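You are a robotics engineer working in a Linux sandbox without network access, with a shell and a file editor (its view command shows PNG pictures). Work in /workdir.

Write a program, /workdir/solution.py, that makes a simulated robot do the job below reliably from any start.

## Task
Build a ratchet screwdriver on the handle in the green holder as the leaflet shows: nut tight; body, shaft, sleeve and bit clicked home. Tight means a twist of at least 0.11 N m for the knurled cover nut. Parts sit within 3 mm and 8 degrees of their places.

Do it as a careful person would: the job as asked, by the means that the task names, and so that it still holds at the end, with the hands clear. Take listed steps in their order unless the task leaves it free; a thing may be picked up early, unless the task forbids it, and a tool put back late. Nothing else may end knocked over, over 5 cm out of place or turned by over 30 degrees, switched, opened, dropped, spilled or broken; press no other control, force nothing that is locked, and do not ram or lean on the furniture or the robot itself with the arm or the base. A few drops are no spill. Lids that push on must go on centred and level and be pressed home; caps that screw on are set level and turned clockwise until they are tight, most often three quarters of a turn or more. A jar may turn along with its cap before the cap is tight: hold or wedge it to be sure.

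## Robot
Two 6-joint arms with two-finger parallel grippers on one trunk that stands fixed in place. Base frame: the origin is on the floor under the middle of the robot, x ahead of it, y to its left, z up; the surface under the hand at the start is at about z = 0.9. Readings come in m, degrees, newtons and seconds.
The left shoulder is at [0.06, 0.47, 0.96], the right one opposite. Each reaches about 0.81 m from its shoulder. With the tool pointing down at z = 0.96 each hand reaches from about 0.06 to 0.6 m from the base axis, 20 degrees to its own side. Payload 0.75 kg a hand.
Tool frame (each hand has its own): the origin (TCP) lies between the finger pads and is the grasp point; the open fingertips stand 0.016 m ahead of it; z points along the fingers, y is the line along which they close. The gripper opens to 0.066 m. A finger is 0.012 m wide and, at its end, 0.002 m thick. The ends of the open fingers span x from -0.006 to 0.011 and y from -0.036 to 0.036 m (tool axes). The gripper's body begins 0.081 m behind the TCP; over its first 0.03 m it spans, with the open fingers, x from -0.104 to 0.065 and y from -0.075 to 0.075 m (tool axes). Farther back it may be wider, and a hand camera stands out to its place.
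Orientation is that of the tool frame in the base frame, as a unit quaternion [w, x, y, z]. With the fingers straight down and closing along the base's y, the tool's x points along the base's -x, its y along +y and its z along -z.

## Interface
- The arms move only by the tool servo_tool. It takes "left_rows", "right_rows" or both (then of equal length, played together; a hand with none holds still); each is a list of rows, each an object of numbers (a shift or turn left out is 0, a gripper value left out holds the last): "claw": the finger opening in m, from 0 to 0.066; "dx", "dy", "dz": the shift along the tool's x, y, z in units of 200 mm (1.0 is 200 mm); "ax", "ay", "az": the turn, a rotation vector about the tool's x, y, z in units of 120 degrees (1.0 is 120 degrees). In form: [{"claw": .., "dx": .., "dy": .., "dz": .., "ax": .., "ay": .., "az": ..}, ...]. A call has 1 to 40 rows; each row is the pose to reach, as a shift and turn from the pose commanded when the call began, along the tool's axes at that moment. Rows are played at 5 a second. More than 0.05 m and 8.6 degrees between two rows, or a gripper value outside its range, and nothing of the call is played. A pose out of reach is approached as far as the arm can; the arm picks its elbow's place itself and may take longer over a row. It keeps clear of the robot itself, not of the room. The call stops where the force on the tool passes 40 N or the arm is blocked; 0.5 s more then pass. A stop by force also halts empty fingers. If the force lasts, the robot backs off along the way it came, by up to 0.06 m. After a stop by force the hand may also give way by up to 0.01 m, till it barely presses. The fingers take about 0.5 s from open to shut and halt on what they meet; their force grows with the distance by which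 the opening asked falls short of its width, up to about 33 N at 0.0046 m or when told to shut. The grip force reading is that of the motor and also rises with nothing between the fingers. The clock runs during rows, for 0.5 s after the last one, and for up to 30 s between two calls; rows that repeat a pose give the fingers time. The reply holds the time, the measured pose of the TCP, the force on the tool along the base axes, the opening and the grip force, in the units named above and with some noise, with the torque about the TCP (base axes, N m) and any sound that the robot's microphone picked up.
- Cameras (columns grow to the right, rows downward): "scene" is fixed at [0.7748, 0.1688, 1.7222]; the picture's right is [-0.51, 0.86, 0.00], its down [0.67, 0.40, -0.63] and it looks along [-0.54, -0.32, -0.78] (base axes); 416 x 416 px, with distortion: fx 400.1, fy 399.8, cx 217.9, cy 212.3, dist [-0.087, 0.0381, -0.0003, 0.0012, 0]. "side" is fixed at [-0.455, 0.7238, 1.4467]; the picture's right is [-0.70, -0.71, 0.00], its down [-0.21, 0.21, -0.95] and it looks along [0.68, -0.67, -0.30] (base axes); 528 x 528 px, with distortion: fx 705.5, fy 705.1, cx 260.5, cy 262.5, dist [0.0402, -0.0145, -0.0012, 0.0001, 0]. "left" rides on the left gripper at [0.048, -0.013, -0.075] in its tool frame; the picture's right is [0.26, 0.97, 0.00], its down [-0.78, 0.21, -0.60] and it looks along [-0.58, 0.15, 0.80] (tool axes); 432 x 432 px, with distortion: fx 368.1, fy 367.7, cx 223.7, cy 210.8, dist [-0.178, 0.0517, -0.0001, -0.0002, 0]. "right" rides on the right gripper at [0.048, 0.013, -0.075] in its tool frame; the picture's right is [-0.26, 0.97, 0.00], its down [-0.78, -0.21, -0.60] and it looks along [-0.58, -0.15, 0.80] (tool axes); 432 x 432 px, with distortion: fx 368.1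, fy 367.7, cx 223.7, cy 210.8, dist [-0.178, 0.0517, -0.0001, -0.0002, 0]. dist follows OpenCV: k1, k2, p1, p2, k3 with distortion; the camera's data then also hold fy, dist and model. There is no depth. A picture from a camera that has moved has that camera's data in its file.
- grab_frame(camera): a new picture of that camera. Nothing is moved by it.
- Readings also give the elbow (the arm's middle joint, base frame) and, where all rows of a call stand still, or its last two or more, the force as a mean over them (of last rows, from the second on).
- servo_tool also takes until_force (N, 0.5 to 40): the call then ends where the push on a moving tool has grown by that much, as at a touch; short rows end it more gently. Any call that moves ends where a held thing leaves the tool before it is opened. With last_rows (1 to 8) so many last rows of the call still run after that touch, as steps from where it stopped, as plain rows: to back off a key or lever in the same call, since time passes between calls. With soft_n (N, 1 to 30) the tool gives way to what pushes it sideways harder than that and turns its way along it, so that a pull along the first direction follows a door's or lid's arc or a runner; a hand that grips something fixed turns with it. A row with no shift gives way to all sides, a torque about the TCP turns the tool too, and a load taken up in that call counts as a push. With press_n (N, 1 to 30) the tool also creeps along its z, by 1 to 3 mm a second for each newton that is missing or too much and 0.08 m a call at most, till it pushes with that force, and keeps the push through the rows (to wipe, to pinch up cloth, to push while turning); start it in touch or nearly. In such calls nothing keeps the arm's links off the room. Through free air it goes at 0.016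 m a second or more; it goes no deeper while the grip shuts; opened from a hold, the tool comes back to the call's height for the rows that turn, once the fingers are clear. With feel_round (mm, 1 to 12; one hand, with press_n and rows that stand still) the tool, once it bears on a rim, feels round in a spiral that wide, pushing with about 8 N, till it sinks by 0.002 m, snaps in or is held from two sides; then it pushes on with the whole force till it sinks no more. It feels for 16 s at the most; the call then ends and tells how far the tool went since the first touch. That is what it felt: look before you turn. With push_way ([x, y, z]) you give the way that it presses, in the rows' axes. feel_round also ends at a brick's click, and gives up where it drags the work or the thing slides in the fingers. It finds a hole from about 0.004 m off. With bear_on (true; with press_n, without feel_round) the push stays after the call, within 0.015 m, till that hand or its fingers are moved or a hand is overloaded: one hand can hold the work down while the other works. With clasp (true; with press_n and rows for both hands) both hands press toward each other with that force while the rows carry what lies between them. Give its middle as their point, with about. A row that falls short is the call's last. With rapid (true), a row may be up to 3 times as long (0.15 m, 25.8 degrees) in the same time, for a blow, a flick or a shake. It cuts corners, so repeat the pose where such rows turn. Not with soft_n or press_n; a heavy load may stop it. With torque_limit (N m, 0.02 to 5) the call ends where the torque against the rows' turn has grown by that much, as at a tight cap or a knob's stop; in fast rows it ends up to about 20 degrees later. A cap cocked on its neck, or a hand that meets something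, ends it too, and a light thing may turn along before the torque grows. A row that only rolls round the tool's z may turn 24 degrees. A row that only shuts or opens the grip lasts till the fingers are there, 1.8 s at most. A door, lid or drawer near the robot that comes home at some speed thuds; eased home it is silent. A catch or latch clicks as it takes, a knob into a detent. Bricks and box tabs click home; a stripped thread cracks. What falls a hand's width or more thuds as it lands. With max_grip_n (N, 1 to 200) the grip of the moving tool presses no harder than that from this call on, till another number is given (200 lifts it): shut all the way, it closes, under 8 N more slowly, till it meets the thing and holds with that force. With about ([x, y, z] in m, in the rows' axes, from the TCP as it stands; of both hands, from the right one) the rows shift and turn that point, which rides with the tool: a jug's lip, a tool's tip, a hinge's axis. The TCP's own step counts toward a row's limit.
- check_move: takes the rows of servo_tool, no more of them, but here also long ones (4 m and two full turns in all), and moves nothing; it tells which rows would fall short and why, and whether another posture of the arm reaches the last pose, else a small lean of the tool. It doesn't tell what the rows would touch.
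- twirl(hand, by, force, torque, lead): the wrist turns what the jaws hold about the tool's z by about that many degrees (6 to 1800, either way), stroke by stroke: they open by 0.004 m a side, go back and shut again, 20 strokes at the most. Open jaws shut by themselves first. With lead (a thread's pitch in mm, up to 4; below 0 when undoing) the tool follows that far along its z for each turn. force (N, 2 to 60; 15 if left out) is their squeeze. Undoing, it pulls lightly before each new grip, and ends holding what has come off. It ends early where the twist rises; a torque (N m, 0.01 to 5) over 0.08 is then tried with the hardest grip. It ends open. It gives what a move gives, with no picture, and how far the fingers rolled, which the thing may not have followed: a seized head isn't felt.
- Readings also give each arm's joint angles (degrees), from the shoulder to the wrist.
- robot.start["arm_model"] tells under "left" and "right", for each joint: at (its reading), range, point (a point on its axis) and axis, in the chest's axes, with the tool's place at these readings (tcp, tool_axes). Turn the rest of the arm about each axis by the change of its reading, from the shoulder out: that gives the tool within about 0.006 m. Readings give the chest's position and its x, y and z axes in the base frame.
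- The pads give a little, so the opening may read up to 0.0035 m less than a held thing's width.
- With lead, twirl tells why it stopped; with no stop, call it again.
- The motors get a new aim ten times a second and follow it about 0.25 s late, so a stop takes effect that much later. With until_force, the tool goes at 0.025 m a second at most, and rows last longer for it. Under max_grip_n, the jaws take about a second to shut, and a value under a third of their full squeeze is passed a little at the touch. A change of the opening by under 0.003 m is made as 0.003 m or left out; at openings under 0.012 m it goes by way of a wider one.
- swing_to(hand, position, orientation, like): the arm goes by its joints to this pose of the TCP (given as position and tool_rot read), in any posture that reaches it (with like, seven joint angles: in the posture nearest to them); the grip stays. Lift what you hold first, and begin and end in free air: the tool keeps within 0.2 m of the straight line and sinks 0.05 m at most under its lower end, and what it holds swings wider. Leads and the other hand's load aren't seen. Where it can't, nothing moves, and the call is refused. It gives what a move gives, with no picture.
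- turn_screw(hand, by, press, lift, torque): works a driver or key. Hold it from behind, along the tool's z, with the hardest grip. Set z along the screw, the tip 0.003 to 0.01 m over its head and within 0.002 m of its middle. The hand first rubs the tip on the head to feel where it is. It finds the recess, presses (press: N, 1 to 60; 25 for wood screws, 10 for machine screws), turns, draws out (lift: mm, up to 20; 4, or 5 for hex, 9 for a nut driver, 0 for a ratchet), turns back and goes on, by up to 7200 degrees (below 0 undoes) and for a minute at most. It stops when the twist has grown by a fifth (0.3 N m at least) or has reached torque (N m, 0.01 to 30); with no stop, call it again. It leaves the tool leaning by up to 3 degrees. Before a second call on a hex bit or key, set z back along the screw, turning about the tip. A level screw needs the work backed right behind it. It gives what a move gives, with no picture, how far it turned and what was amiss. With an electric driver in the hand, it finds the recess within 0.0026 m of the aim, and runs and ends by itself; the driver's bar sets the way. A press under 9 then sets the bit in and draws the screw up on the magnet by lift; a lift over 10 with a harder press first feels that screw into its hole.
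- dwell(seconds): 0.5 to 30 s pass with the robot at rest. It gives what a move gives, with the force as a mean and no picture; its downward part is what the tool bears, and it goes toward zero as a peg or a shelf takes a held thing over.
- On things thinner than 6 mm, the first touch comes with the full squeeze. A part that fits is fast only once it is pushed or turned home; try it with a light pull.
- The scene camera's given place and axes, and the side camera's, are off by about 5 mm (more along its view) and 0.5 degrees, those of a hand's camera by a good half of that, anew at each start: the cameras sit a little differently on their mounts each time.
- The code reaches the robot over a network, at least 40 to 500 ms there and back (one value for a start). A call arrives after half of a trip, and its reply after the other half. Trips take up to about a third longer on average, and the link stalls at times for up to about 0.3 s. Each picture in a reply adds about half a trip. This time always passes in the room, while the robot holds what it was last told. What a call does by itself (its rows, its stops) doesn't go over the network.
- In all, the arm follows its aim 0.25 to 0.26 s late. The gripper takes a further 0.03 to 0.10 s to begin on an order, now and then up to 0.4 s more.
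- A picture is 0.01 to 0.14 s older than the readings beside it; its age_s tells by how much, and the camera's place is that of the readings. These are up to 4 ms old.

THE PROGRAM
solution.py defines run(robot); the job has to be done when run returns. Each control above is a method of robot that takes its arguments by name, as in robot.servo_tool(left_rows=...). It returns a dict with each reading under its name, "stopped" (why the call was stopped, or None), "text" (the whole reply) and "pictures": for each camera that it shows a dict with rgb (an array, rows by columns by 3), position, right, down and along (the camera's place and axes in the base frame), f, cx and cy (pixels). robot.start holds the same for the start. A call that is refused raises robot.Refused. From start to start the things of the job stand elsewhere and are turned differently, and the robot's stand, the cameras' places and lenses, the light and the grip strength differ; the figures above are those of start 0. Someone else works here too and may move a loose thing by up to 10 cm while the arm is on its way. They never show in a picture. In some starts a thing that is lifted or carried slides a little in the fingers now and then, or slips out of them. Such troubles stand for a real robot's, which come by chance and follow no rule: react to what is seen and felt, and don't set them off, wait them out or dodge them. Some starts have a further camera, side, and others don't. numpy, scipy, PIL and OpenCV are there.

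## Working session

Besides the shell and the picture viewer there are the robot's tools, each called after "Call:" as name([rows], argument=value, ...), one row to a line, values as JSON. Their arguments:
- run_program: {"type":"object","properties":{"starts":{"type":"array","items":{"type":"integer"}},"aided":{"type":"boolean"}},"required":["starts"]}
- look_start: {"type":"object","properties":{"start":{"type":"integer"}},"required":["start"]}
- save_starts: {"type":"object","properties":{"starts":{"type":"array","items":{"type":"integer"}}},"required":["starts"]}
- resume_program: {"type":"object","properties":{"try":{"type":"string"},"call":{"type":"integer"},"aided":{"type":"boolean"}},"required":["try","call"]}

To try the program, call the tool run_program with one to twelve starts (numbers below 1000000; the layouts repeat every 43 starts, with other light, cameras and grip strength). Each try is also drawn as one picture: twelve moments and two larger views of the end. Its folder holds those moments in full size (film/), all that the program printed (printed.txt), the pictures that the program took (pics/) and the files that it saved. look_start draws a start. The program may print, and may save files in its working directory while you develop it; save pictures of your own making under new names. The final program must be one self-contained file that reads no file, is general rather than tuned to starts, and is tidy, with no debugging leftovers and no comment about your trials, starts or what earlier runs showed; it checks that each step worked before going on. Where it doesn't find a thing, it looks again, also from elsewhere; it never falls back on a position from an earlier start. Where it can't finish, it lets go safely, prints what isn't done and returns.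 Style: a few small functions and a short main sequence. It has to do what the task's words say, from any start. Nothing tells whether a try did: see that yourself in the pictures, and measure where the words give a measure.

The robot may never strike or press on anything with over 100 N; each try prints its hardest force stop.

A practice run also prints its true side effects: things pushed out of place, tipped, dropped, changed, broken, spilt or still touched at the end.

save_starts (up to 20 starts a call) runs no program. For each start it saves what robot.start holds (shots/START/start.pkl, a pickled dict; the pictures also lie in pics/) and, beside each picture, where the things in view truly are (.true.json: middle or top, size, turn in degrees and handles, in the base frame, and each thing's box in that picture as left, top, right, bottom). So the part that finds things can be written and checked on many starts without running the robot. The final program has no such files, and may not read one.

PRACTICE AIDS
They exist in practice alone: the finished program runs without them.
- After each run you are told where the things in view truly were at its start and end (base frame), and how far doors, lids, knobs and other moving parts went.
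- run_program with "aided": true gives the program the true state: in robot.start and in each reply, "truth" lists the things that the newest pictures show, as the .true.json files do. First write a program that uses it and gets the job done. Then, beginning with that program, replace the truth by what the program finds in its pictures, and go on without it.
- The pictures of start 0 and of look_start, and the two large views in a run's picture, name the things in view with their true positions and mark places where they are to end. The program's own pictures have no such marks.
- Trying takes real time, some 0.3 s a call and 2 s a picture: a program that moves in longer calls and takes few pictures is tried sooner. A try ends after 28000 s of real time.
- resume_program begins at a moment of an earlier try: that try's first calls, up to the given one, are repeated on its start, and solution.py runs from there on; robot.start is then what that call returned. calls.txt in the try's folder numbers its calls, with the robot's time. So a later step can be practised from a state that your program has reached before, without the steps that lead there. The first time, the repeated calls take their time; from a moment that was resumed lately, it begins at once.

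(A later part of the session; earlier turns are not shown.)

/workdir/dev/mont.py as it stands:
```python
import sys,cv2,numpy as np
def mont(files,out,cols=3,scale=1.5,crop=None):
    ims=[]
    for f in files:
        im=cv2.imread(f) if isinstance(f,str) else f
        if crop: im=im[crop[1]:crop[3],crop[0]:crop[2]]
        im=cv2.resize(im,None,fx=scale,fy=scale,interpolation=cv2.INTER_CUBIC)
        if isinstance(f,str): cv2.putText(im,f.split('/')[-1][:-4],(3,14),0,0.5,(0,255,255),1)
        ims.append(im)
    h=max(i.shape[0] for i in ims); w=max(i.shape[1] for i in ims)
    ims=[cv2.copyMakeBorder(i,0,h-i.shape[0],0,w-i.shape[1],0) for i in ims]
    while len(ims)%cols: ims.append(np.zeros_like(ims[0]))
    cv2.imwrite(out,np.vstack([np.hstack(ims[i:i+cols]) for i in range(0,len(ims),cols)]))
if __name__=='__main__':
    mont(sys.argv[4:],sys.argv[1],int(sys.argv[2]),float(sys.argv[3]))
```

View /workdir/v/m.png

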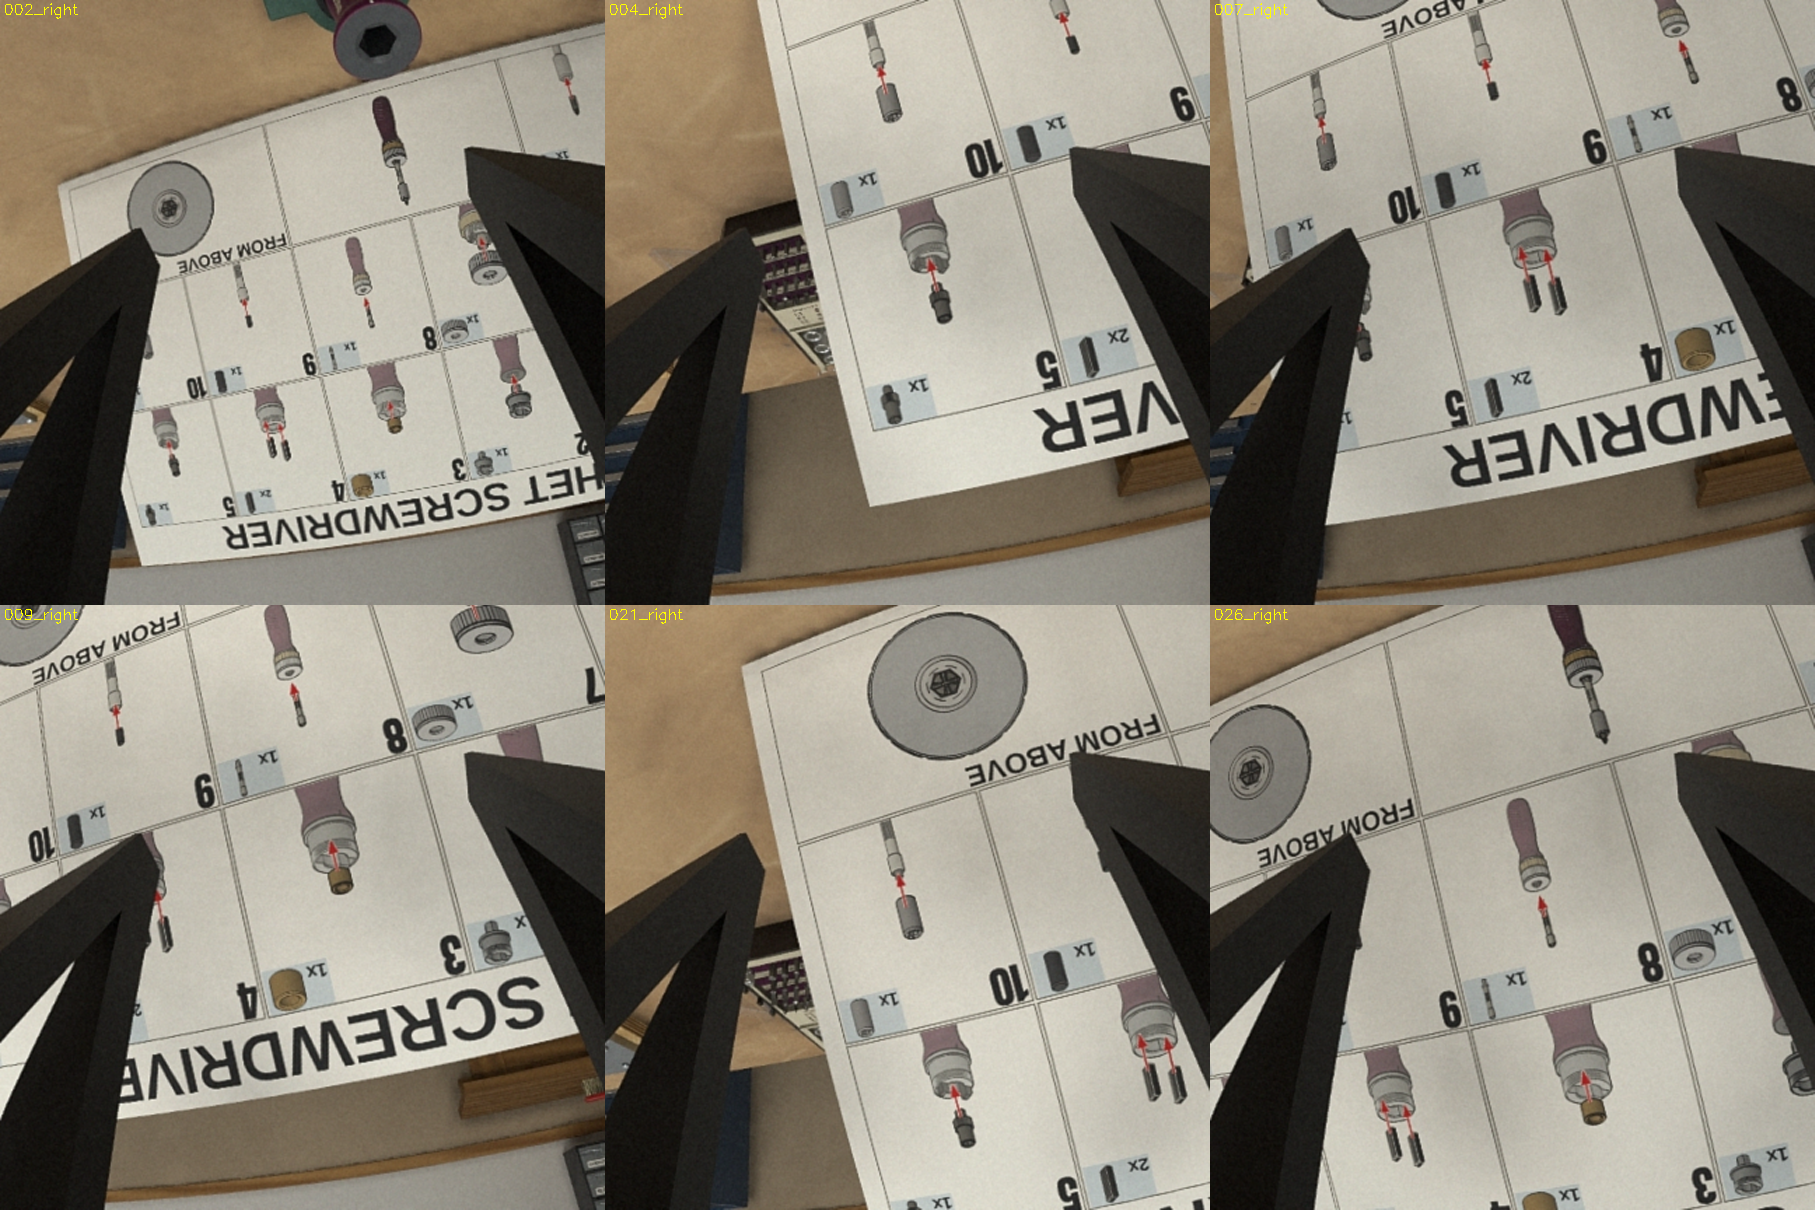

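View /workdir/v/m2.png

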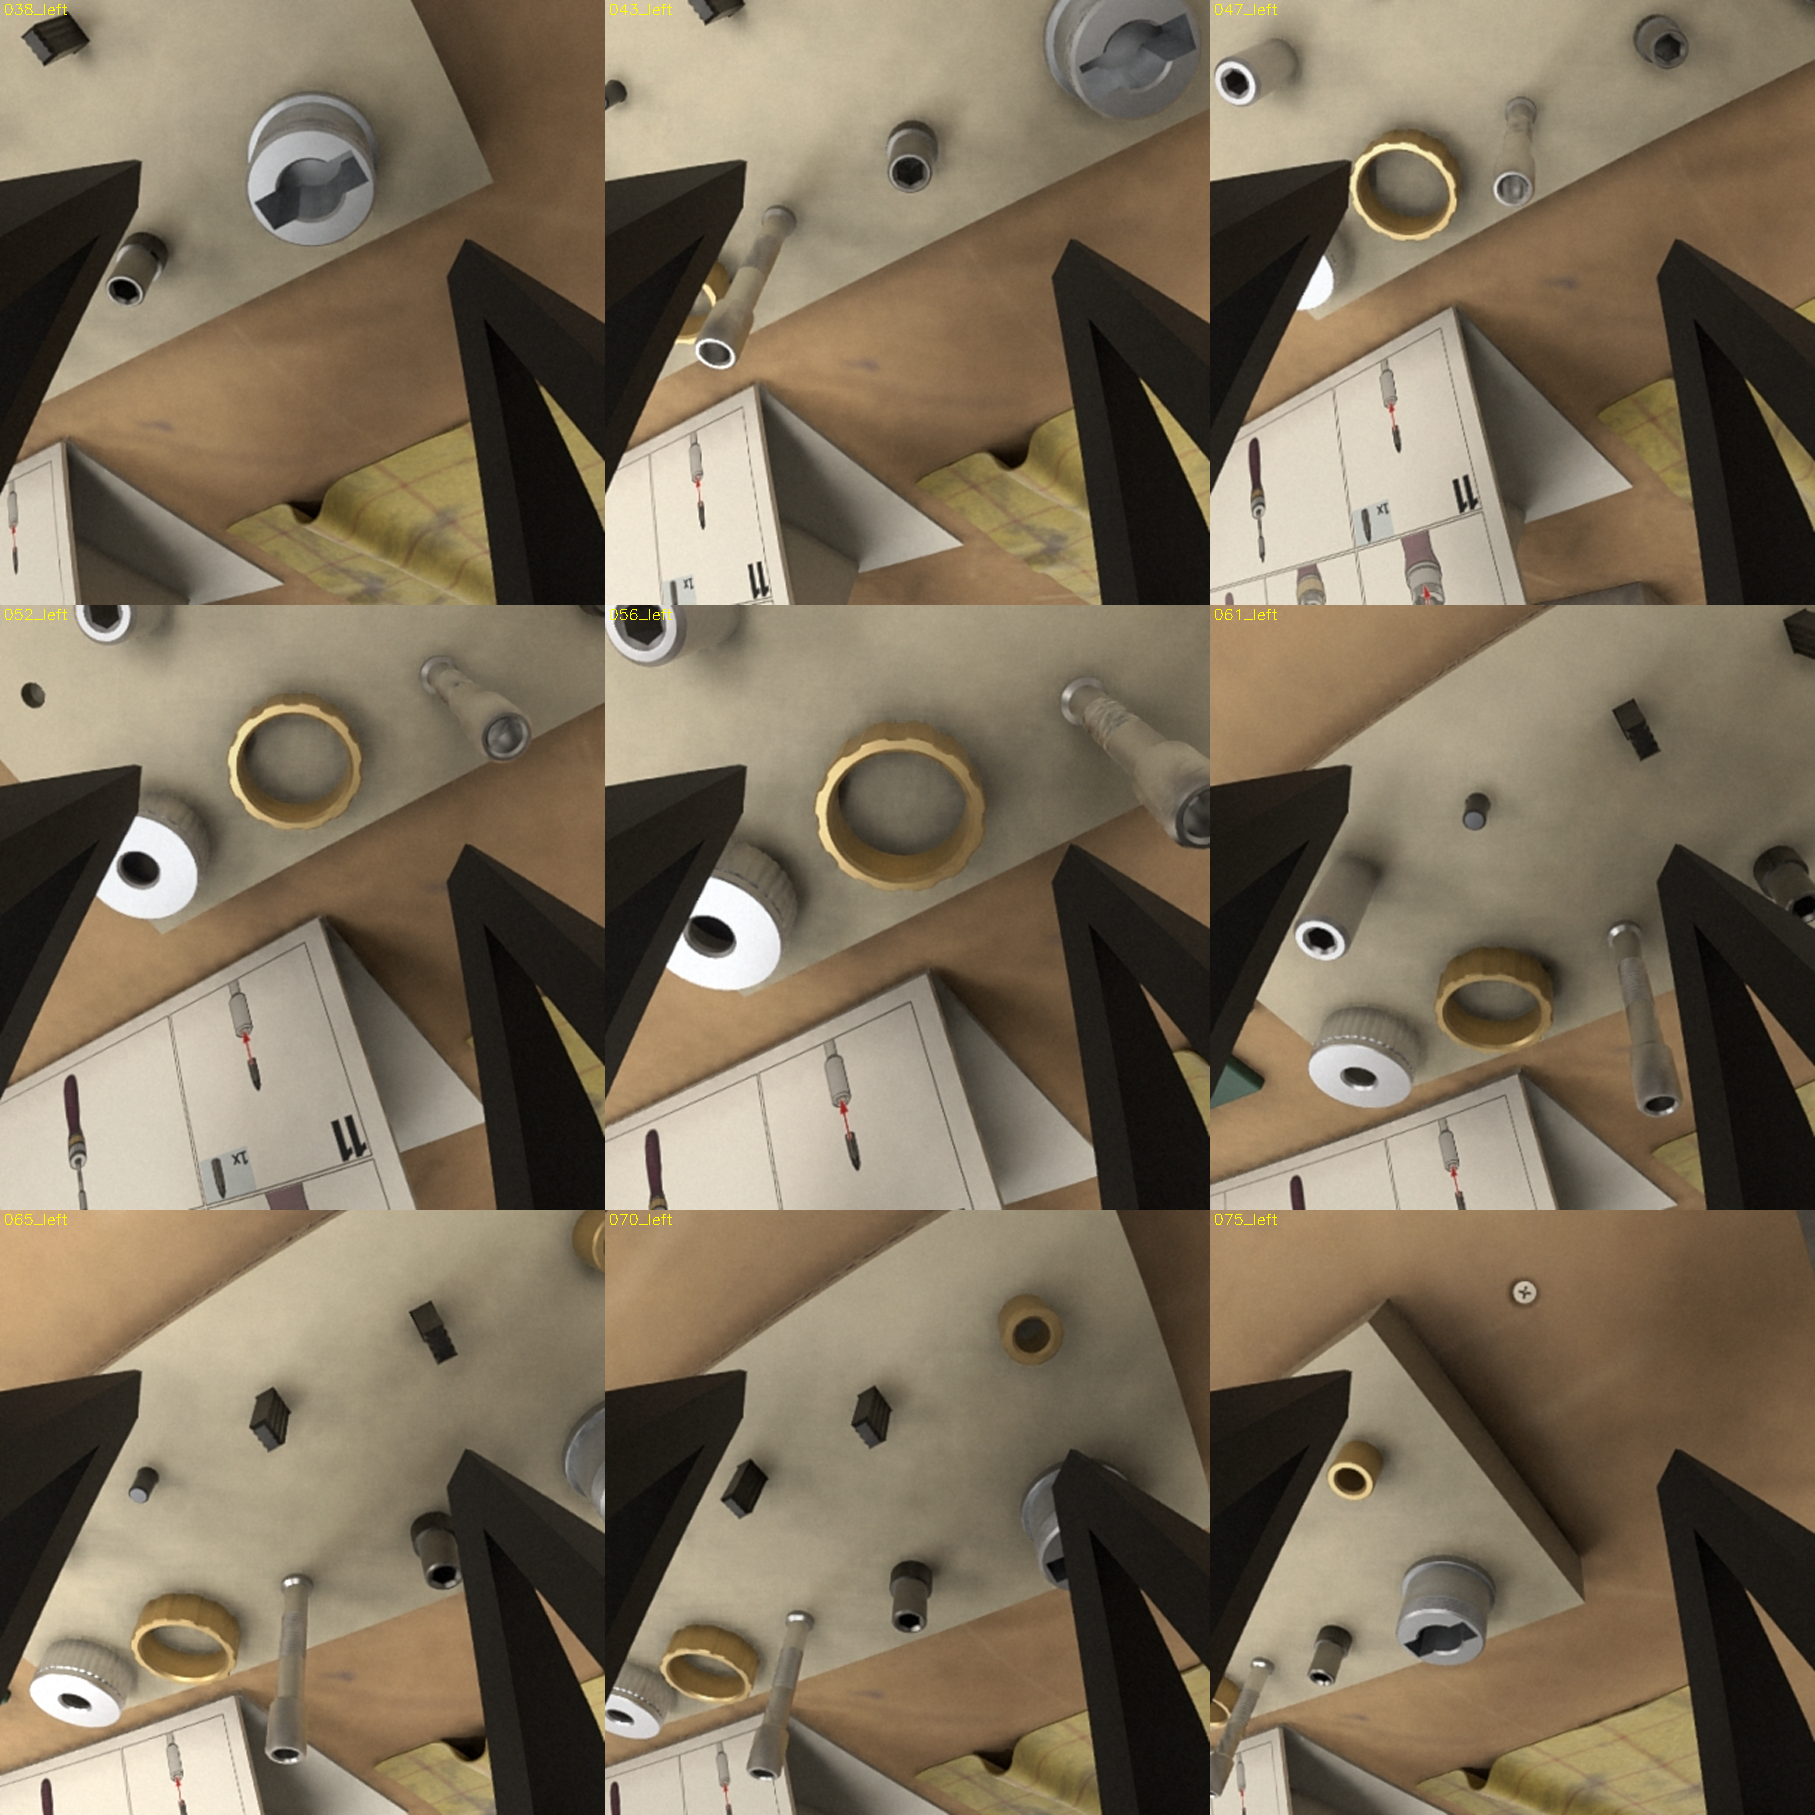

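```bash
cd /workdir; cat > dev/cam0.py <<'E'
import numpy as np, cv2
def proj(pic,P):
    P=np.atleast_2d(P); M=np.array([pic['right'],pic['down'],pic['along']])
    q=(P-pic['position'])@M.T; x,y=q[:,0]/q[:,2],q[:,1]/q[:,2]
    k1,k2,p1,p2,k3=pic['dist']; r2=x*x+y*y; g=1+r2*(k1+r2*(k2+r2*k3))
    return np.c_[pic['f']*(x*g+2*p1*x*y+p2*(r2+2*x*x))+pic['cx'],pic['fy']*(y*g+p1*(r2+2*y*y)+2*p2*x*y)+pic['cy']]
E
python3 - <<'E'
import sys; sys.path.insert(0,'dev')
from cam0 import *
import pickle,json,glob
from mont import mont
ims=[]
for s in range(40):
    d=pickle.load(open(f'shots/{s}/start.pkl','rb'))
    X,Y=np.meshgrid(np.arange(.25,.6,.002),np.arange(-.45,.1,.002))
    sc=np.zeros(X.size)
    for c in ('scene','side'):
        p=d['pictures'][c]; im=p['rgb'].astype(np.float32)+8
        g=cv2.GaussianBlur(((im[...,1]/np.maximum(im[...,0],im[...,2]))>1.08).astype(np.float32),(0,0),2)
        for dx,dy,z in ((0,0,.93),(.03,.03,.906),(-.03,.03,.906),(.03,-.03,.906),(-.03,-.03,.906)):
            uv=proj(p,np.c_[X.ravel()+dx,Y.ravel()+dy,np.full(X.size,z)]).astype(np.float32)
            sc+=cv2.remap(g,uv[:,0].reshape(X.shape),uv[:,1].reshape(X.shape),1).ravel()
    i=sc.argmax(); h=np.array([X.ravel()[i],Y.ravel()[i]])
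    hr=np.round((h-[.373,-.17])/.05)*.05+[.373,-.17]
    T={}
    for f in glob.glob(f'/workdir/shots/{s}/pics/*.true.json'):
        for t in json.load(open(f))['things']: T[t['name']]=t
    b=T.get('ratchet body'); n=T.get('knurled cover nut'); bit=T.get('new cross-head bit')
    dist=lambda t,sg: round(float(np.hypot(t[0]-.06,t[1]-sg*.47)),3)
    print(s,h.round(3),hr.round(3),'holder R/L',dist(hr,-1),dist(hr,1),'body',b and (b['centre'][:2],dist(b['centre'],-1),dist(b['centre'],1)),'nut',n and (dist(n['centre'],-1),dist(n['centre'],1)),'bit-h',bit and (np.array(bit['centre'][:2])-hr).round(3), bit and (dist(bit['centre'],-1),dist(bit['centre'],1)))
for s in (0,1,2,3):
    d=pickle.load(open(f'shots/{s}/start.pkl','rb'))
    for c in ('left','right'): p=d['pictures'][c]; print(p['f'],p['fy'],p['cx'],p['cy'],p['dist'])
E
```

```text
0 [ 0.368 -0.166] [ 0.373 -0.17 ] holder R/L 0.434 0.712 body ([0.425, 0.192], 0.756, 0.459) nut (0.576, 0.614) bit-h [0.053 0.069] (0.52, 0.678)
1 [ 0.424 -0.222] [ 0.423 -0.22 ] holder R/L 0.441 0.78 body ([0.426, 0.154], 0.723, 0.484) nut (0.598, 0.676) bit-h [-0.028  0.068] (0.462, 0.706)
2 [ 0.422 -0.31 ] [ 0.423 -0.32 ] holder R/L 0.393 0.869 body ([0.448, 0.068], 0.663, 0.559) nut (0.524, 0.742) bit-h [0.061 0.042] (0.465, 0.86)
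3 [ 0.38  -0.156] [ 0.373 -0.17 ] holder R/L 0.434 0.712 body ([0.392, 0.196], 0.744, 0.43) nut (0.559, 0.592) bit-h [-0.017  0.091] (0.49, 0.624)
4 [ 0.368 -0.22 ] [ 0.373 -0.22 ] holder R/L 0.401 0.758 body ([0.394, 0.174], 0.725, 0.446) nut (0.567, 0.629) bit-h [-0.051  0.096] (0.434, 0.649)
5 [ 0.426 -0.128] [ 0.423 -0.12 ] holder R/L 0.504 0.693 body ([0.42, 0.25], 0.805, 0.422) nut (0.616, 0.56) bit-h [0.055 0.086] (0.604, 0.655)
6 [ 0.426 -0.212] [ 0.423 -0.22 ] holder R/L 0.441 0.78 body ([0.459, 0.165], 0.75, 0.502) nut (0.569, 0.646) bit-h [0.091 0.1  ] (0.573, 0.744)
7 [ 0.422 -0.226] [ 0.423 -0.22 ] holder R/L 0.441 0.78 body ([0.49, 0.171], 0.772, 0.524) nut (0.595, 0.661) bit-h [-0.101  0.154] (0.482, 0.597)
8 [ 0.428 -0.182] [ 0.423 -0.17 ] holder R/L 0.471 0.736 body ([0.47, 0.222], 0.804, 0.479) nut (0.637, 0.628) bit-h [-0.014  0.07 ] (0.509, 0.668)
9 [ 0.428 -0.212] [ 0.423 -0.22 ] holder R/L 0.441 0.78 body ([0.471, 0.17], 0.761, 0.509) nut (0.573, 0.641) bit-h [-0.052  0.028] (0.417, 0.731)
10 [ 0.422 -0.108] [ 0.423 -0.12 ] holder R/L 0.504 0.693 body ([0.438, 0.273], 0.834, 0.426) nut (0.648, 0.559) bit-h [0.056 0.258] (0.738, 0.535)
11 [ 0.424 -0.21 ] [ 0.423 -0.22 ] holder R/L 0.441 0.78 body ([0.45, 0.152], 0.734, 0.503) nut (0.562, 0.661) bit-h [0.043 0.064] (0.513, 0.746)
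12 [ 0.43  -0.224] [ 0.423 -0.22 ] holder R/L 0.441 0.78 body ([0.464, 0.167], 0.754, 0.505) nut (0.556, 0.626) bit-h [-0.077  0.115] (0.464, 0.642)
13 [ 0.382 -0.176] [ 0.373 -0.17 ] holder R/L 0.434 0.712 body ([0.4, 0.217], 0.767, 0.424) nut (0.591, 0.588) bit-h [-0.1    0.199] (0.543, 0.49)
14 [ 0.426 -0.21 ] [ 0.423 -0.22 ] holder R/L 0.441 0.78 body ([0.446, 0.12], 0.705, 0.521) nut (0.52, 0.669) bit-h [0.09  0.133] (0.593, 0.718)
15 [ 0.424 -0.232] [ 0.423 -0.22 ] holder R/L 0.441 0.78 body ([0.437, 0.146], 0.722, 0.497) nut (0.579, 0.679) bit-h [0.081 0.054] (0.538, 0.776)
16 [ 0.418 -0.182] [ 0.423 -0.17 ] holder R/L 0.471 0.736 body ([0.454, 0.215], 0.79, 0.469) nut (0.611, 0.612) bit-h [-0.056  0.072] (0.482, 0.646)
17 [ 0.376 -0.152] [ 0.373 -0.17 ] holder R/L 0.434 0.712 body ([0.424, 0.221], 0.781, 0.441) nut (0.579, 0.564) bit-h [-0.112  0.167] (0.508, 0.514)
18 [ 0.418 -0.21 ] [ 0.423 -0.22 ] holder R/L 0.441 0.78 body ([0.471, 0.165], 0.756, 0.512) nut (0.584, 0.661) bit-h [-0.067  0.098] (0.457, 0.662)
19 [ 0.416 -0.208] [ 0.423 -0.22 ] holder R/L 0.441 0.78 body ([0.444, 0.173], 0.749, 0.485) nut (0.574, 0.64) bit-h [-0.105  0.13 ] (0.459, 0.617)
20 [ 0.418 -0.282] [ 0.423 -0.27 ] holder R/L 0.414 0.824 body ([0.469, 0.113], 0.712, 0.543) nut (0.558, 0.71) bit-h [-0.082  0.12 ] (0.426, 0.681)
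21 [ 0.378 -0.178] [ 0.373 -0.17 ] holder R/L 0.434 0.712 body ([0.426, 0.188], 0.753, 0.462) nut (0.568, 0.611) bit-h [-0.094  0.136] (0.488, 0.55)
22 [ 0.424 -0.218] [ 0.423 -0.22 ] holder R/L 0.441 0.78 body ([0.443, 0.156], 0.734, 0.495) nut (0.587, 0.672) bit-h [-0.073  0.072] (0.433, 0.683)
23 [ 0.424 -0.218] [ 0.423 -0.22 ] holder R/L 0.441 0.78 body ([0.453, 0.164], 0.746, 0.498) nut (0.577, 0.654) bit-h [-0.114  0.166] (0.485, 0.58)
24 [ 0.364 -0.074] [ 0.373 -0.07 ] holder R/L 0.508 0.624 body ([0.378, 0.274], 0.809, 0.374) nut (0.62, 0.525) bit-h [0.105 0.222] (0.749, 0.525)
25 [ 0.48 -0.13] [ 0.473 -0.12 ] holder R/L 0.541 0.72 body ([0.522, 0.234], 0.842, 0.519) nut (0.673, 0.648) bit-h [-0.121  0.223] (0.643, 0.469)
26 [ 0.376 -0.178] [ 0.373 -0.17 ] holder R/L 0.434 0.712 body ([0.368, 0.198], 0.736, 0.411) nut (0.578, 0.599) bit-h [-0.071  0.027] (0.407, 0.659)
27 [ 0.368 -0.164] [ 0.373 -0.17 ] holder R/L 0.434 0.712 body ([0.388, 0.187], 0.734, 0.433) nut (0.536, 0.583) bit-h [0.086 0.092] (0.559, 0.678)
28 [ 0.378 -0.178] [ 0.373 -0.17 ] holder R/L 0.434 0.712 body ([0.431, 0.187], 0.755, 0.467) nut (0.562, 0.606) bit-h [-0.06   0.085] (0.461, 0.61)
29 [ 0.432 -0.06 ] [ 0.423 -0.07 ] holder R/L 0.54 0.651 body ([0.426, 0.306], 0.858, 0.401) nut (0.673, 0.532) bit-h [-0.057  0.056] (0.549, 0.573)
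30 [ 0.428 -0.274] [ 0.423 -0.27 ] holder R/L 0.414 0.824 body ([0.483, 0.094], 0.705, 0.566) nut (0.521, 0.702) bit-h [-0.109  0.213] (0.485, 0.585)
31 [ 0.42  -0.228] [ 0.423 -0.22 ] holder R/L 0.441 0.78 body ([0.41, 0.139], 0.702, 0.482) nut (0.537, 0.658) bit-h [0.086 0.116] (0.579, 0.729)
32 [ 0.374 -0.17 ] [ 0.373 -0.17 ] holder R/L 0.434 0.712 body ([0.428, 0.222], 0.784, 0.444) nut (0.594, 0.583) bit-h [0.078 0.131] (0.582, 0.642)
33 [ 0.424 -0.08 ] [ 0.423 -0.07 ] holder R/L 0.54 0.651 body ([0.464, 0.293], 0.863, 0.441) nut (0.69, 0.575) bit-h [-0.042  0.059] (0.56, 0.578)
34 [ 0.584 -0.078] [ 0.573 -0.07 ] holder R/L 0.651 0.745 body ([0.344, 0.228], 0.754, 0.373) nut (0.703, 0.589) bit-h [-0.169  0.04 ] (0.559, 0.607)
35 [ 0.376 -0.166] [ 0.373 -0.17 ] holder R/L 0.434 0.712 body ([0.405, 0.195], 0.749, 0.441) nut (0.583, 0.613) bit-h [0.064 0.073] (0.53, 0.681)
36 [ 0.374 -0.16 ] [ 0.373 -0.17 ] holder R/L 0.434 0.712 body ([0.415, 0.201], 0.759, 0.445) nut (0.59, 0.612) bit-h [-0.085  0.156] (0.51, 0.535)
37 [ 0.474 -0.138] [ 0.473 -0.12 ] holder R/L 0.541 0.72 body ([0.479, 0.247], 0.83, 0.475) nut (0.641, 0.592) bit-h None None
38 [ 0.376 -0.172] [ 0.373 -0.17 ] holder R/L 0.434 0.712 body ([0.391, 0.17], 0.721, 0.447) nut (0.548, 0.62) bit-h [-0.067  0.095] (0.465, 0.598)
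39 [ 0.376 -0.126] [ 0.373 -0.12 ] holder R/L 0.47 0.668 body ([0.4, 0.266], 0.811, 0.397) nut (0.621, 0.54) bit-h [0.091 0.193] (0.677, 0.566)
368.1 367.7 223.7 210.8 [-1.78e-01  5.17e-02 -1.00e-04 -2.00e-04  0.00e+00]
368.1 367.7 223.7 210.8 [-1.78e-01  5.17e-02 -1.00e-04 -2.00e-04  0.00e+00]
368.1 367.7 223.7 210.8 [-1.78e-01  5.17e-02 -1.00e-04 -2.00e-04  0.00e+00]
368.1 367.7 223.7 210.8 [-1.78e-01  5.17e-02 -1.00e-04 -2.00e-04  0.00e+00]
368.1 367.7 223.7 210.8 [-1.78e-01  5.17e-02 -1.00e-04 -2.00e-04  0.00e+00]
368.1 367.7 223.7 210.8 [-1.78e-01  5.17e-02 -1.00e-04 -2.00e-04  0.00e+00]
368.1 367.7 223.7 210.8 [-1.78e-01  5.17e-02 -1.00e-04 -2.00e-04  0.00e+00]
368.1 367.7 223.7 210.8 [-1.78e-01  5.17e-02 -1.00e-04 -2.00e-04  0.00e+00]
```

```bash
cd /workdir/dev && cat > lib1.py <<'E'
import pickle, time
import numpy as np, cv2
from scipy.spatial.transform import Rotation as Rot

def quat_to_R(q): return Rot.from_quat([q[1],q[2],q[3],q[0]]).as_matrix()
def R_to_quat(R):
    x,y,z,w=Rot.from_matrix(R).as_quat(); return [float(w),float(x),float(y),float(z)]
def rx(a): c,s=np.cos(a),np.sin(a); return np.array([[1,0,0],[0,c,-s],[0,s,c]])
def ry(a): c,s=np.cos(a),np.sin(a); return np.array([[c,0,s],[0,1,0],[-s,0,c]])
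def rz(a): c,s=np.cos(a),np.sin(a); return np.array([[c,-s,0],[s,c,0],[0,0,1]])
rad=np.radians
def toolR(heading,pitch=0,roll=0): return rz(rad(heading))@ry(rad(180-pitch))@rz(rad(roll))
UP,FORE,HAND,BEND=0.3059,0.3,0.1997,rad(11.25)
SH={'left':np.array([.06,.47,.96]),'right':np.array([.06,-.47,.96])}
def fk(side,q):
    A=rz(q[0]); B=A@ry(q[1]+q[2]); R=B@rz(q[3])@ry(q[4])@rz(q[5])
    return SH[side]+A@ry(q[1]+BEND)[:,2]*UP+B[:,2]*FORE+R[:,2]*HAND,R
def ik(side,p,R):
    w=p-R[:,2]*HAND-SH[side]; d=np.linalg.norm(w)
    c=(d*d-UP**2-FORE**2)/(2*UP*FORE)
    if abs(c)>1: return None
    e=np.arccos(c); q0=np.arctan2(w[1],w[0])
    a=np.arctan2(np.hypot(w[0],w[1]),w[2])-np.arctan2(FORE*np.sin(e),UP+FORE*c)
    W=(rz(q0)@ry(a+e)).T@R
    return np.array([q0,a-BEND,e+BEND,np.arctan2(W[1,2],W[0,2]),np.arccos(W[2,2]),np.arctan2(W[2,1],-W[2,0])])
def heading(side,p): return np.degrees(np.arctan2(p[1]-SH[side][1],p[0]-SH[side][0]))
LOG=[]
def keep(tag,r,**kw):
    LOG.append((tag,dict(r,**kw)))
def dump():
    pickle.dump(LOG,open('log.pkl','wb'))
class Arm:
    def __init__(s,robot,side):
        s.robot,s.side=robot,side; s.last=robot.start
        s.p,s.R=s.read()
    def read(s): return np.array(s.last[s.side+'_position']),quat_to_R(s.last[s.side+'_tool_rot'])
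    def row(s,p,R,claw=None):
        d=s.R.T@(np.asarray(p)-s.p); w=Rot.from_matrix(s.R.T@R).as_rotvec(degrees=True)
        row=dict(zip(('dx','dy','dz','ax','ay','az'),map(float,np.r_[d/0.2,w/120])))
        if claw is not None: row['claw']=claw
        return row
    def play(s,poses,claw=None,**kw):
        s.last=s.robot.servo_tool(**{s.side+'_rows':[s.row(p,R,claw) for p,R in poses]},**kw)
        s.p,s.R=poses[-1]
        return s.last
    def go(s,p,R=None,step=0.03,deg=7,claw=None,hold=0,**kw):
        R=s.R if R is None else R; p=np.array(p,float)
        assert ik(s.side,p,R) is not None,('reach',p)
        w=Rot.from_matrix(s.R.T@R).as_rotvec()
        n=int(max(1,np.ceil(np.linalg.norm(p-s.p)/step),np.ceil(np.degrees(np.linalg.norm(w))/deg)))
        return s.play([(s.p+(p-s.p)*k/n,s.R@Rot.from_rotvec(w*k/n).as_matrix()) for k in list(range(1,n+1))+[n]*hold],claw,**kw)
    def swing(s,p,R):
        s.last=s.robot.swing_to(hand=s.side,position=list(map(float,p)),orientation=R_to_quat(R))
        s.p,s.R=np.array(p,float),R
        return s.last
    def err(s):
        p,R=s.read()
        return np.round((p-s.p)*1000,1),np.round(Rot.from_matrix(R@s.R.T).as_rotvec(degrees=True),2)
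    def jerr(s):
        return np.degrees(ik(s.side,*s.read())-ik(s.side,s.p,s.R)).round(2)
    def shot(s,tag,cam=None):
        r=s.robot.grab_frame(camera=cam or s.side)
        keep(tag,s.last,pictures=r['pictures'],truth=r.get('truth'),cmd=(s.p,s.R),side=s.side); return r
E
cat > e2.py <<'E'
def run(robot):
    L,A=Arm(robot,'left'),Arm(robot,'right')
    print(np.degrees(ik('right',*A.read())),np.degrees(ik('left',*L.read())))
    p=np.array([0.373,-0.17,1.07]); R=toolR(heading('right',p),15)
    r=A.swing(p,R); print(r['text']); print(A.err(),A.jerr())
    for t in (0.5,1,2,5):
        A.last=robot.dwell(seconds=t); print('dwell',t,A.err(),A.jerr())
    print(robot.check_move(right_rows=[{'dz':-0.1},{'dz':-2}]))
    print({k:v for k,v in robot.grab_frame(camera='right').items() if k!='pictures'})
    q0=ik('right',p,R)
    for j,amp in enumerate((1.5,1.5,2,5,5,5)):
        for k in list(range(1,7))+list(range(5,-7,-1))+list(range(-5,1)):
            q=q0.copy(); q[j]+=rad(amp*k/6)
            A.play([fk('right',q)])
            keep(('joint',j,k),A.last,cmd=(A.p,A.R))
            print(j,round(amp*k/6,2),np.degrees(ik('right',*A.read())-q0).round(2),A.last['right_wrist_force'],A.last['right_torque'])
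            if k in(6,-6,0): A.shot(('jointpic',j,k))
    dump()
E
cat lib1.py e2.py > ../solution.py
```

```text
(no output)
```

Call:
run_program(starts=[3])

```text
start 3: the program ran to its end; ended at 128 s after 175 calls; force stops 0; side effects: none; picture: runs/004_start3/film.png
truly, at the start (base frame, m): small bronze bush middle [0.332, 0.205, 0.931], turned -90.0 degrees; steel pawl middle [0.332, 0.16, 0.929], turned -90.0 degrees; steel pawl middle [0.332, 0.115, 0.929], turned -90.0 degrees; ratchet gear middle [0.392, 0.136, 0.932], turned -90.0 degrees; fluted selector collar middle [0.392, 0.038, 0.932], turned -90.0 degrees; rod magnet middle [0.332, 0.07, 0.928], turned -90.0 degrees; ratchet body middle [0.392, 0.196, 0.927], turned -90.0 degrees; knurled cover nut middle [0.392, -0.02, 0.934], turned -90.0 degrees; screwdriver shaft middle [0.392, 0.086, 0.95], turned -90.0 degrees; bit holder sleeve middle [0.332, 0.025, 0.94], turned -90.0 degrees; new cross-head bit middle [0.356, -0.079, 0.903], turned -97.0 degrees; bare screwdriver handle middle [0.373, -0.17, 0.962], turned -90.0 degrees; beige parts board middle [0.362, 0.095, 0.912], turned -90.0 degrees; screwdriver leaflet middle [0.571, -0.199, 1.033], turned -86.0 degrees
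truly, at the end (base frame, m): small bronze bush middle [0.332, 0.205, 0.931], turned -90.0 degrees; steel pawl middle [0.332, 0.16, 0.929], turned -90.0 degrees; steel pawl middle [0.332, 0.115, 0.929], turned -90.0 degrees; ratchet gear middle [0.392, 0.136, 0.932], turned -90.0 degrees; fluted selector collar middle [0.392, 0.038, 0.932], turned -90.0 degrees; rod magnet middle [0.332, 0.07, 0.928], turned -90.0 degrees; ratchet body middle [0.392, 0.196, 0.927], turned -90.0 degrees; knurled cover nut middle [0.392, -0.02, 0.934], turned -90.0 degrees; screwdriver shaft middle [0.392, 0.086, 0.95], turned -90.0 degrees; bit holder sleeve middle [0.332, 0.025, 0.94], turned -90.0 degrees; new cross-head bit middle [0.356, -0.079, 0.903], turned -97.0 degrees; bare screwdriver handle middle [0.373, -0.17, 0.962], turned -90.0 degrees; screwdriver leaflet middle [0.571, -0.199, 1.033], turned -86.0 degrees; beige parts board middle [0.362, 0.095, 0.912], turned -90.0 degrees; deep nineteen millimetre socket middle [0.374, -0.581, 0.938], turned -99.0 degrees; deep twenty-four millimetre socket middle [0.449, -0.581, 0.938], turned -79.0 degrees
13, 0.03]
4 -4.17 [ 0.03  0.84  0.47 -0.13 -4.73  0.21] [2.2, 1.2, 1.1] [0.13, -0.1, 0.02]
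4 -3.33 [ 0.05  0.8   0.57 -0.17 -3.91  0.28] [-0.8, -0.3, 0.2] [0.11, -0.14, -0.01]
4 -2.5 [ 0.01  0.83  0.46 -0.07 -2.75  0.16] [0.0, 0.4, -0.4] [0.13, -0.12, 0.04]
4 -1.67 [ 0.04  0.89  0.42 -0.08 -2.14  0.23] [1.6, 0.7, -0.1] [0.12, -0.15, -0.02]
4 -0.83 [-0.03  0.81  0.55  0.02 -1.36  0.19] [1.9, 1.8, 0.9] [0.13, -0.11, -0.01]
4 0.0 [ 0.01  0.87  0.44 -0.02 -0.17  0.18] [-1.5, -1.5, -2.3] [0.11, -0.1, -0.02]
5 0.83 [ 0.02  0.86  0.45 -0.08 -0.18  0.66] [-1.3, -1.0, -1.4] [0.14, -0.06, 0.0]
5 1.67 [ 0.05  0.83  0.48 -0.07 -0.22  1.42] [-1.3, -1.3, -0.8] [0.04, -0.16, -0.03]
5 2.5 [ 0.03  0.86  0.44  0.08 -0.19  2.26] [-1.8, -0.4, -1.4] [0.05, -0.11, 0.01]
5 3.33 [-0.01  0.86  0.44 -0.03 -0.19  3.22] [-0.6, -1.4, -1.5] [0.1, -0.11, -0.01]
5 4.17 [ 0.03  0.83  0.46 -0.04 -0.22  4.14] [-1.5, -0.9, -1.0] [0.06, -0.17, 0.0]
5 5.0 [ 0.02  0.87  0.39 -0.07 -0.09  4.76] [-1.8, -1.3, -2.6] [0.14, -0.08, 0.0]
5 4.17 [ 0.03  0.79  0.51 -0.11  0.01  4.62] [-1.3, -2.0, -0.9] [0.0, -0.04, -0.01]
5 3.33 [ 0.06  0.84  0.44 -0.11  0.1   3.7 ] [0.0, -0.5, 1.2] [-0.14, 0.08, 0.01]
5 2.5 [0.05 0.85 0.42 0.01 0.1  2.69] [1.0, 1.8, 2.7] [-0.15, 0.07, -0.02]
5 1.67 [ 0.02  0.8   0.53  0.05 -0.06  2.04] [1.2, 1.6, 1.4] [-0.17, 0.12, -0.03]
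5 0.83 [ 0.01  0.79  0.54 -0.09 -0.08  1.06] [0.8, -0.7, 0.7] [-0.04, 0.11, -0.01]
5 0.0 [ 0.04  0.81  0.51 -0.11 -0.04  0.32] [0.7, -0.1, -0.2] [-0.16, 0.08, -0.02]
5 -0.83 [ 0.03  0.82  0.49  0.01 -0.03 -0.69] [-0.6, 1.0, 0.8] [-0.18, 0.08, -0.02]
5 -1.67 [-0.02  0.85  0.46  0.16 -0.02 -1.89] [1.0, 0.8, 0.3] [-0.14, 0.11, 0.0]
5 -2.5 [ 0.02  0.85  0.42 -0.18  0.03 -2.07] [2.1, 1.0, 2.2] [-0.07, 0.15, 0.02]
5 -3.33 [-0.01  0.88  0.5  -0.03 -0.33 -3.11] [1.7, 1.6, 1.9] [-0.13, 0.03, -0.02]
5 -4.17 [ 0.02  0.9   0.39  0.06  0.   -4.12] [-2.1, -2.5, -2.7] [0.09, -0.17, -0.02]
5 -5.0 [-0.01  0.84  0.46  0.11 -0.11 -4.77] [0.2, 0.3, 0.1] [-0.15, 0.1, 0.02]
5 -4.17 [ 0.02  0.8   0.58 -0.03 -0.4  -4.36] [-1.1, -0.5, -1.7] [0.14, -0.05, 0.01]
5 -3.33 [ 0.03  0.88  0.44 -0.24 -0.2  -3.19] [-1.2, -1.8, -2.1] [0.11, -0.1, -0.01]
5 -2.5 [ 0.02  0.91  0.38 -0.02 -0.15 -2.86] [-1.2, -1.1, -0.6] [0.09, -0.14, -0.01]
5 -1.67 [ 0.    0.86  0.46  0.11 -0.25 -2.12] [-0.9, -0.9, -1.3] [0.08, -0.13, 0.01]
5 -0.83 [-0.    0.88  0.43 -0.15 -0.2  -0.85] [-0.7, -1.0, -1.2] [0.16, -0.05, 0.02]
5 0.0 [-0.    0.9   0.38  0.03 -0.15 -0.25] [-1.2, -1.6, -0.6] [0.14, -0.07, 0.02]
```

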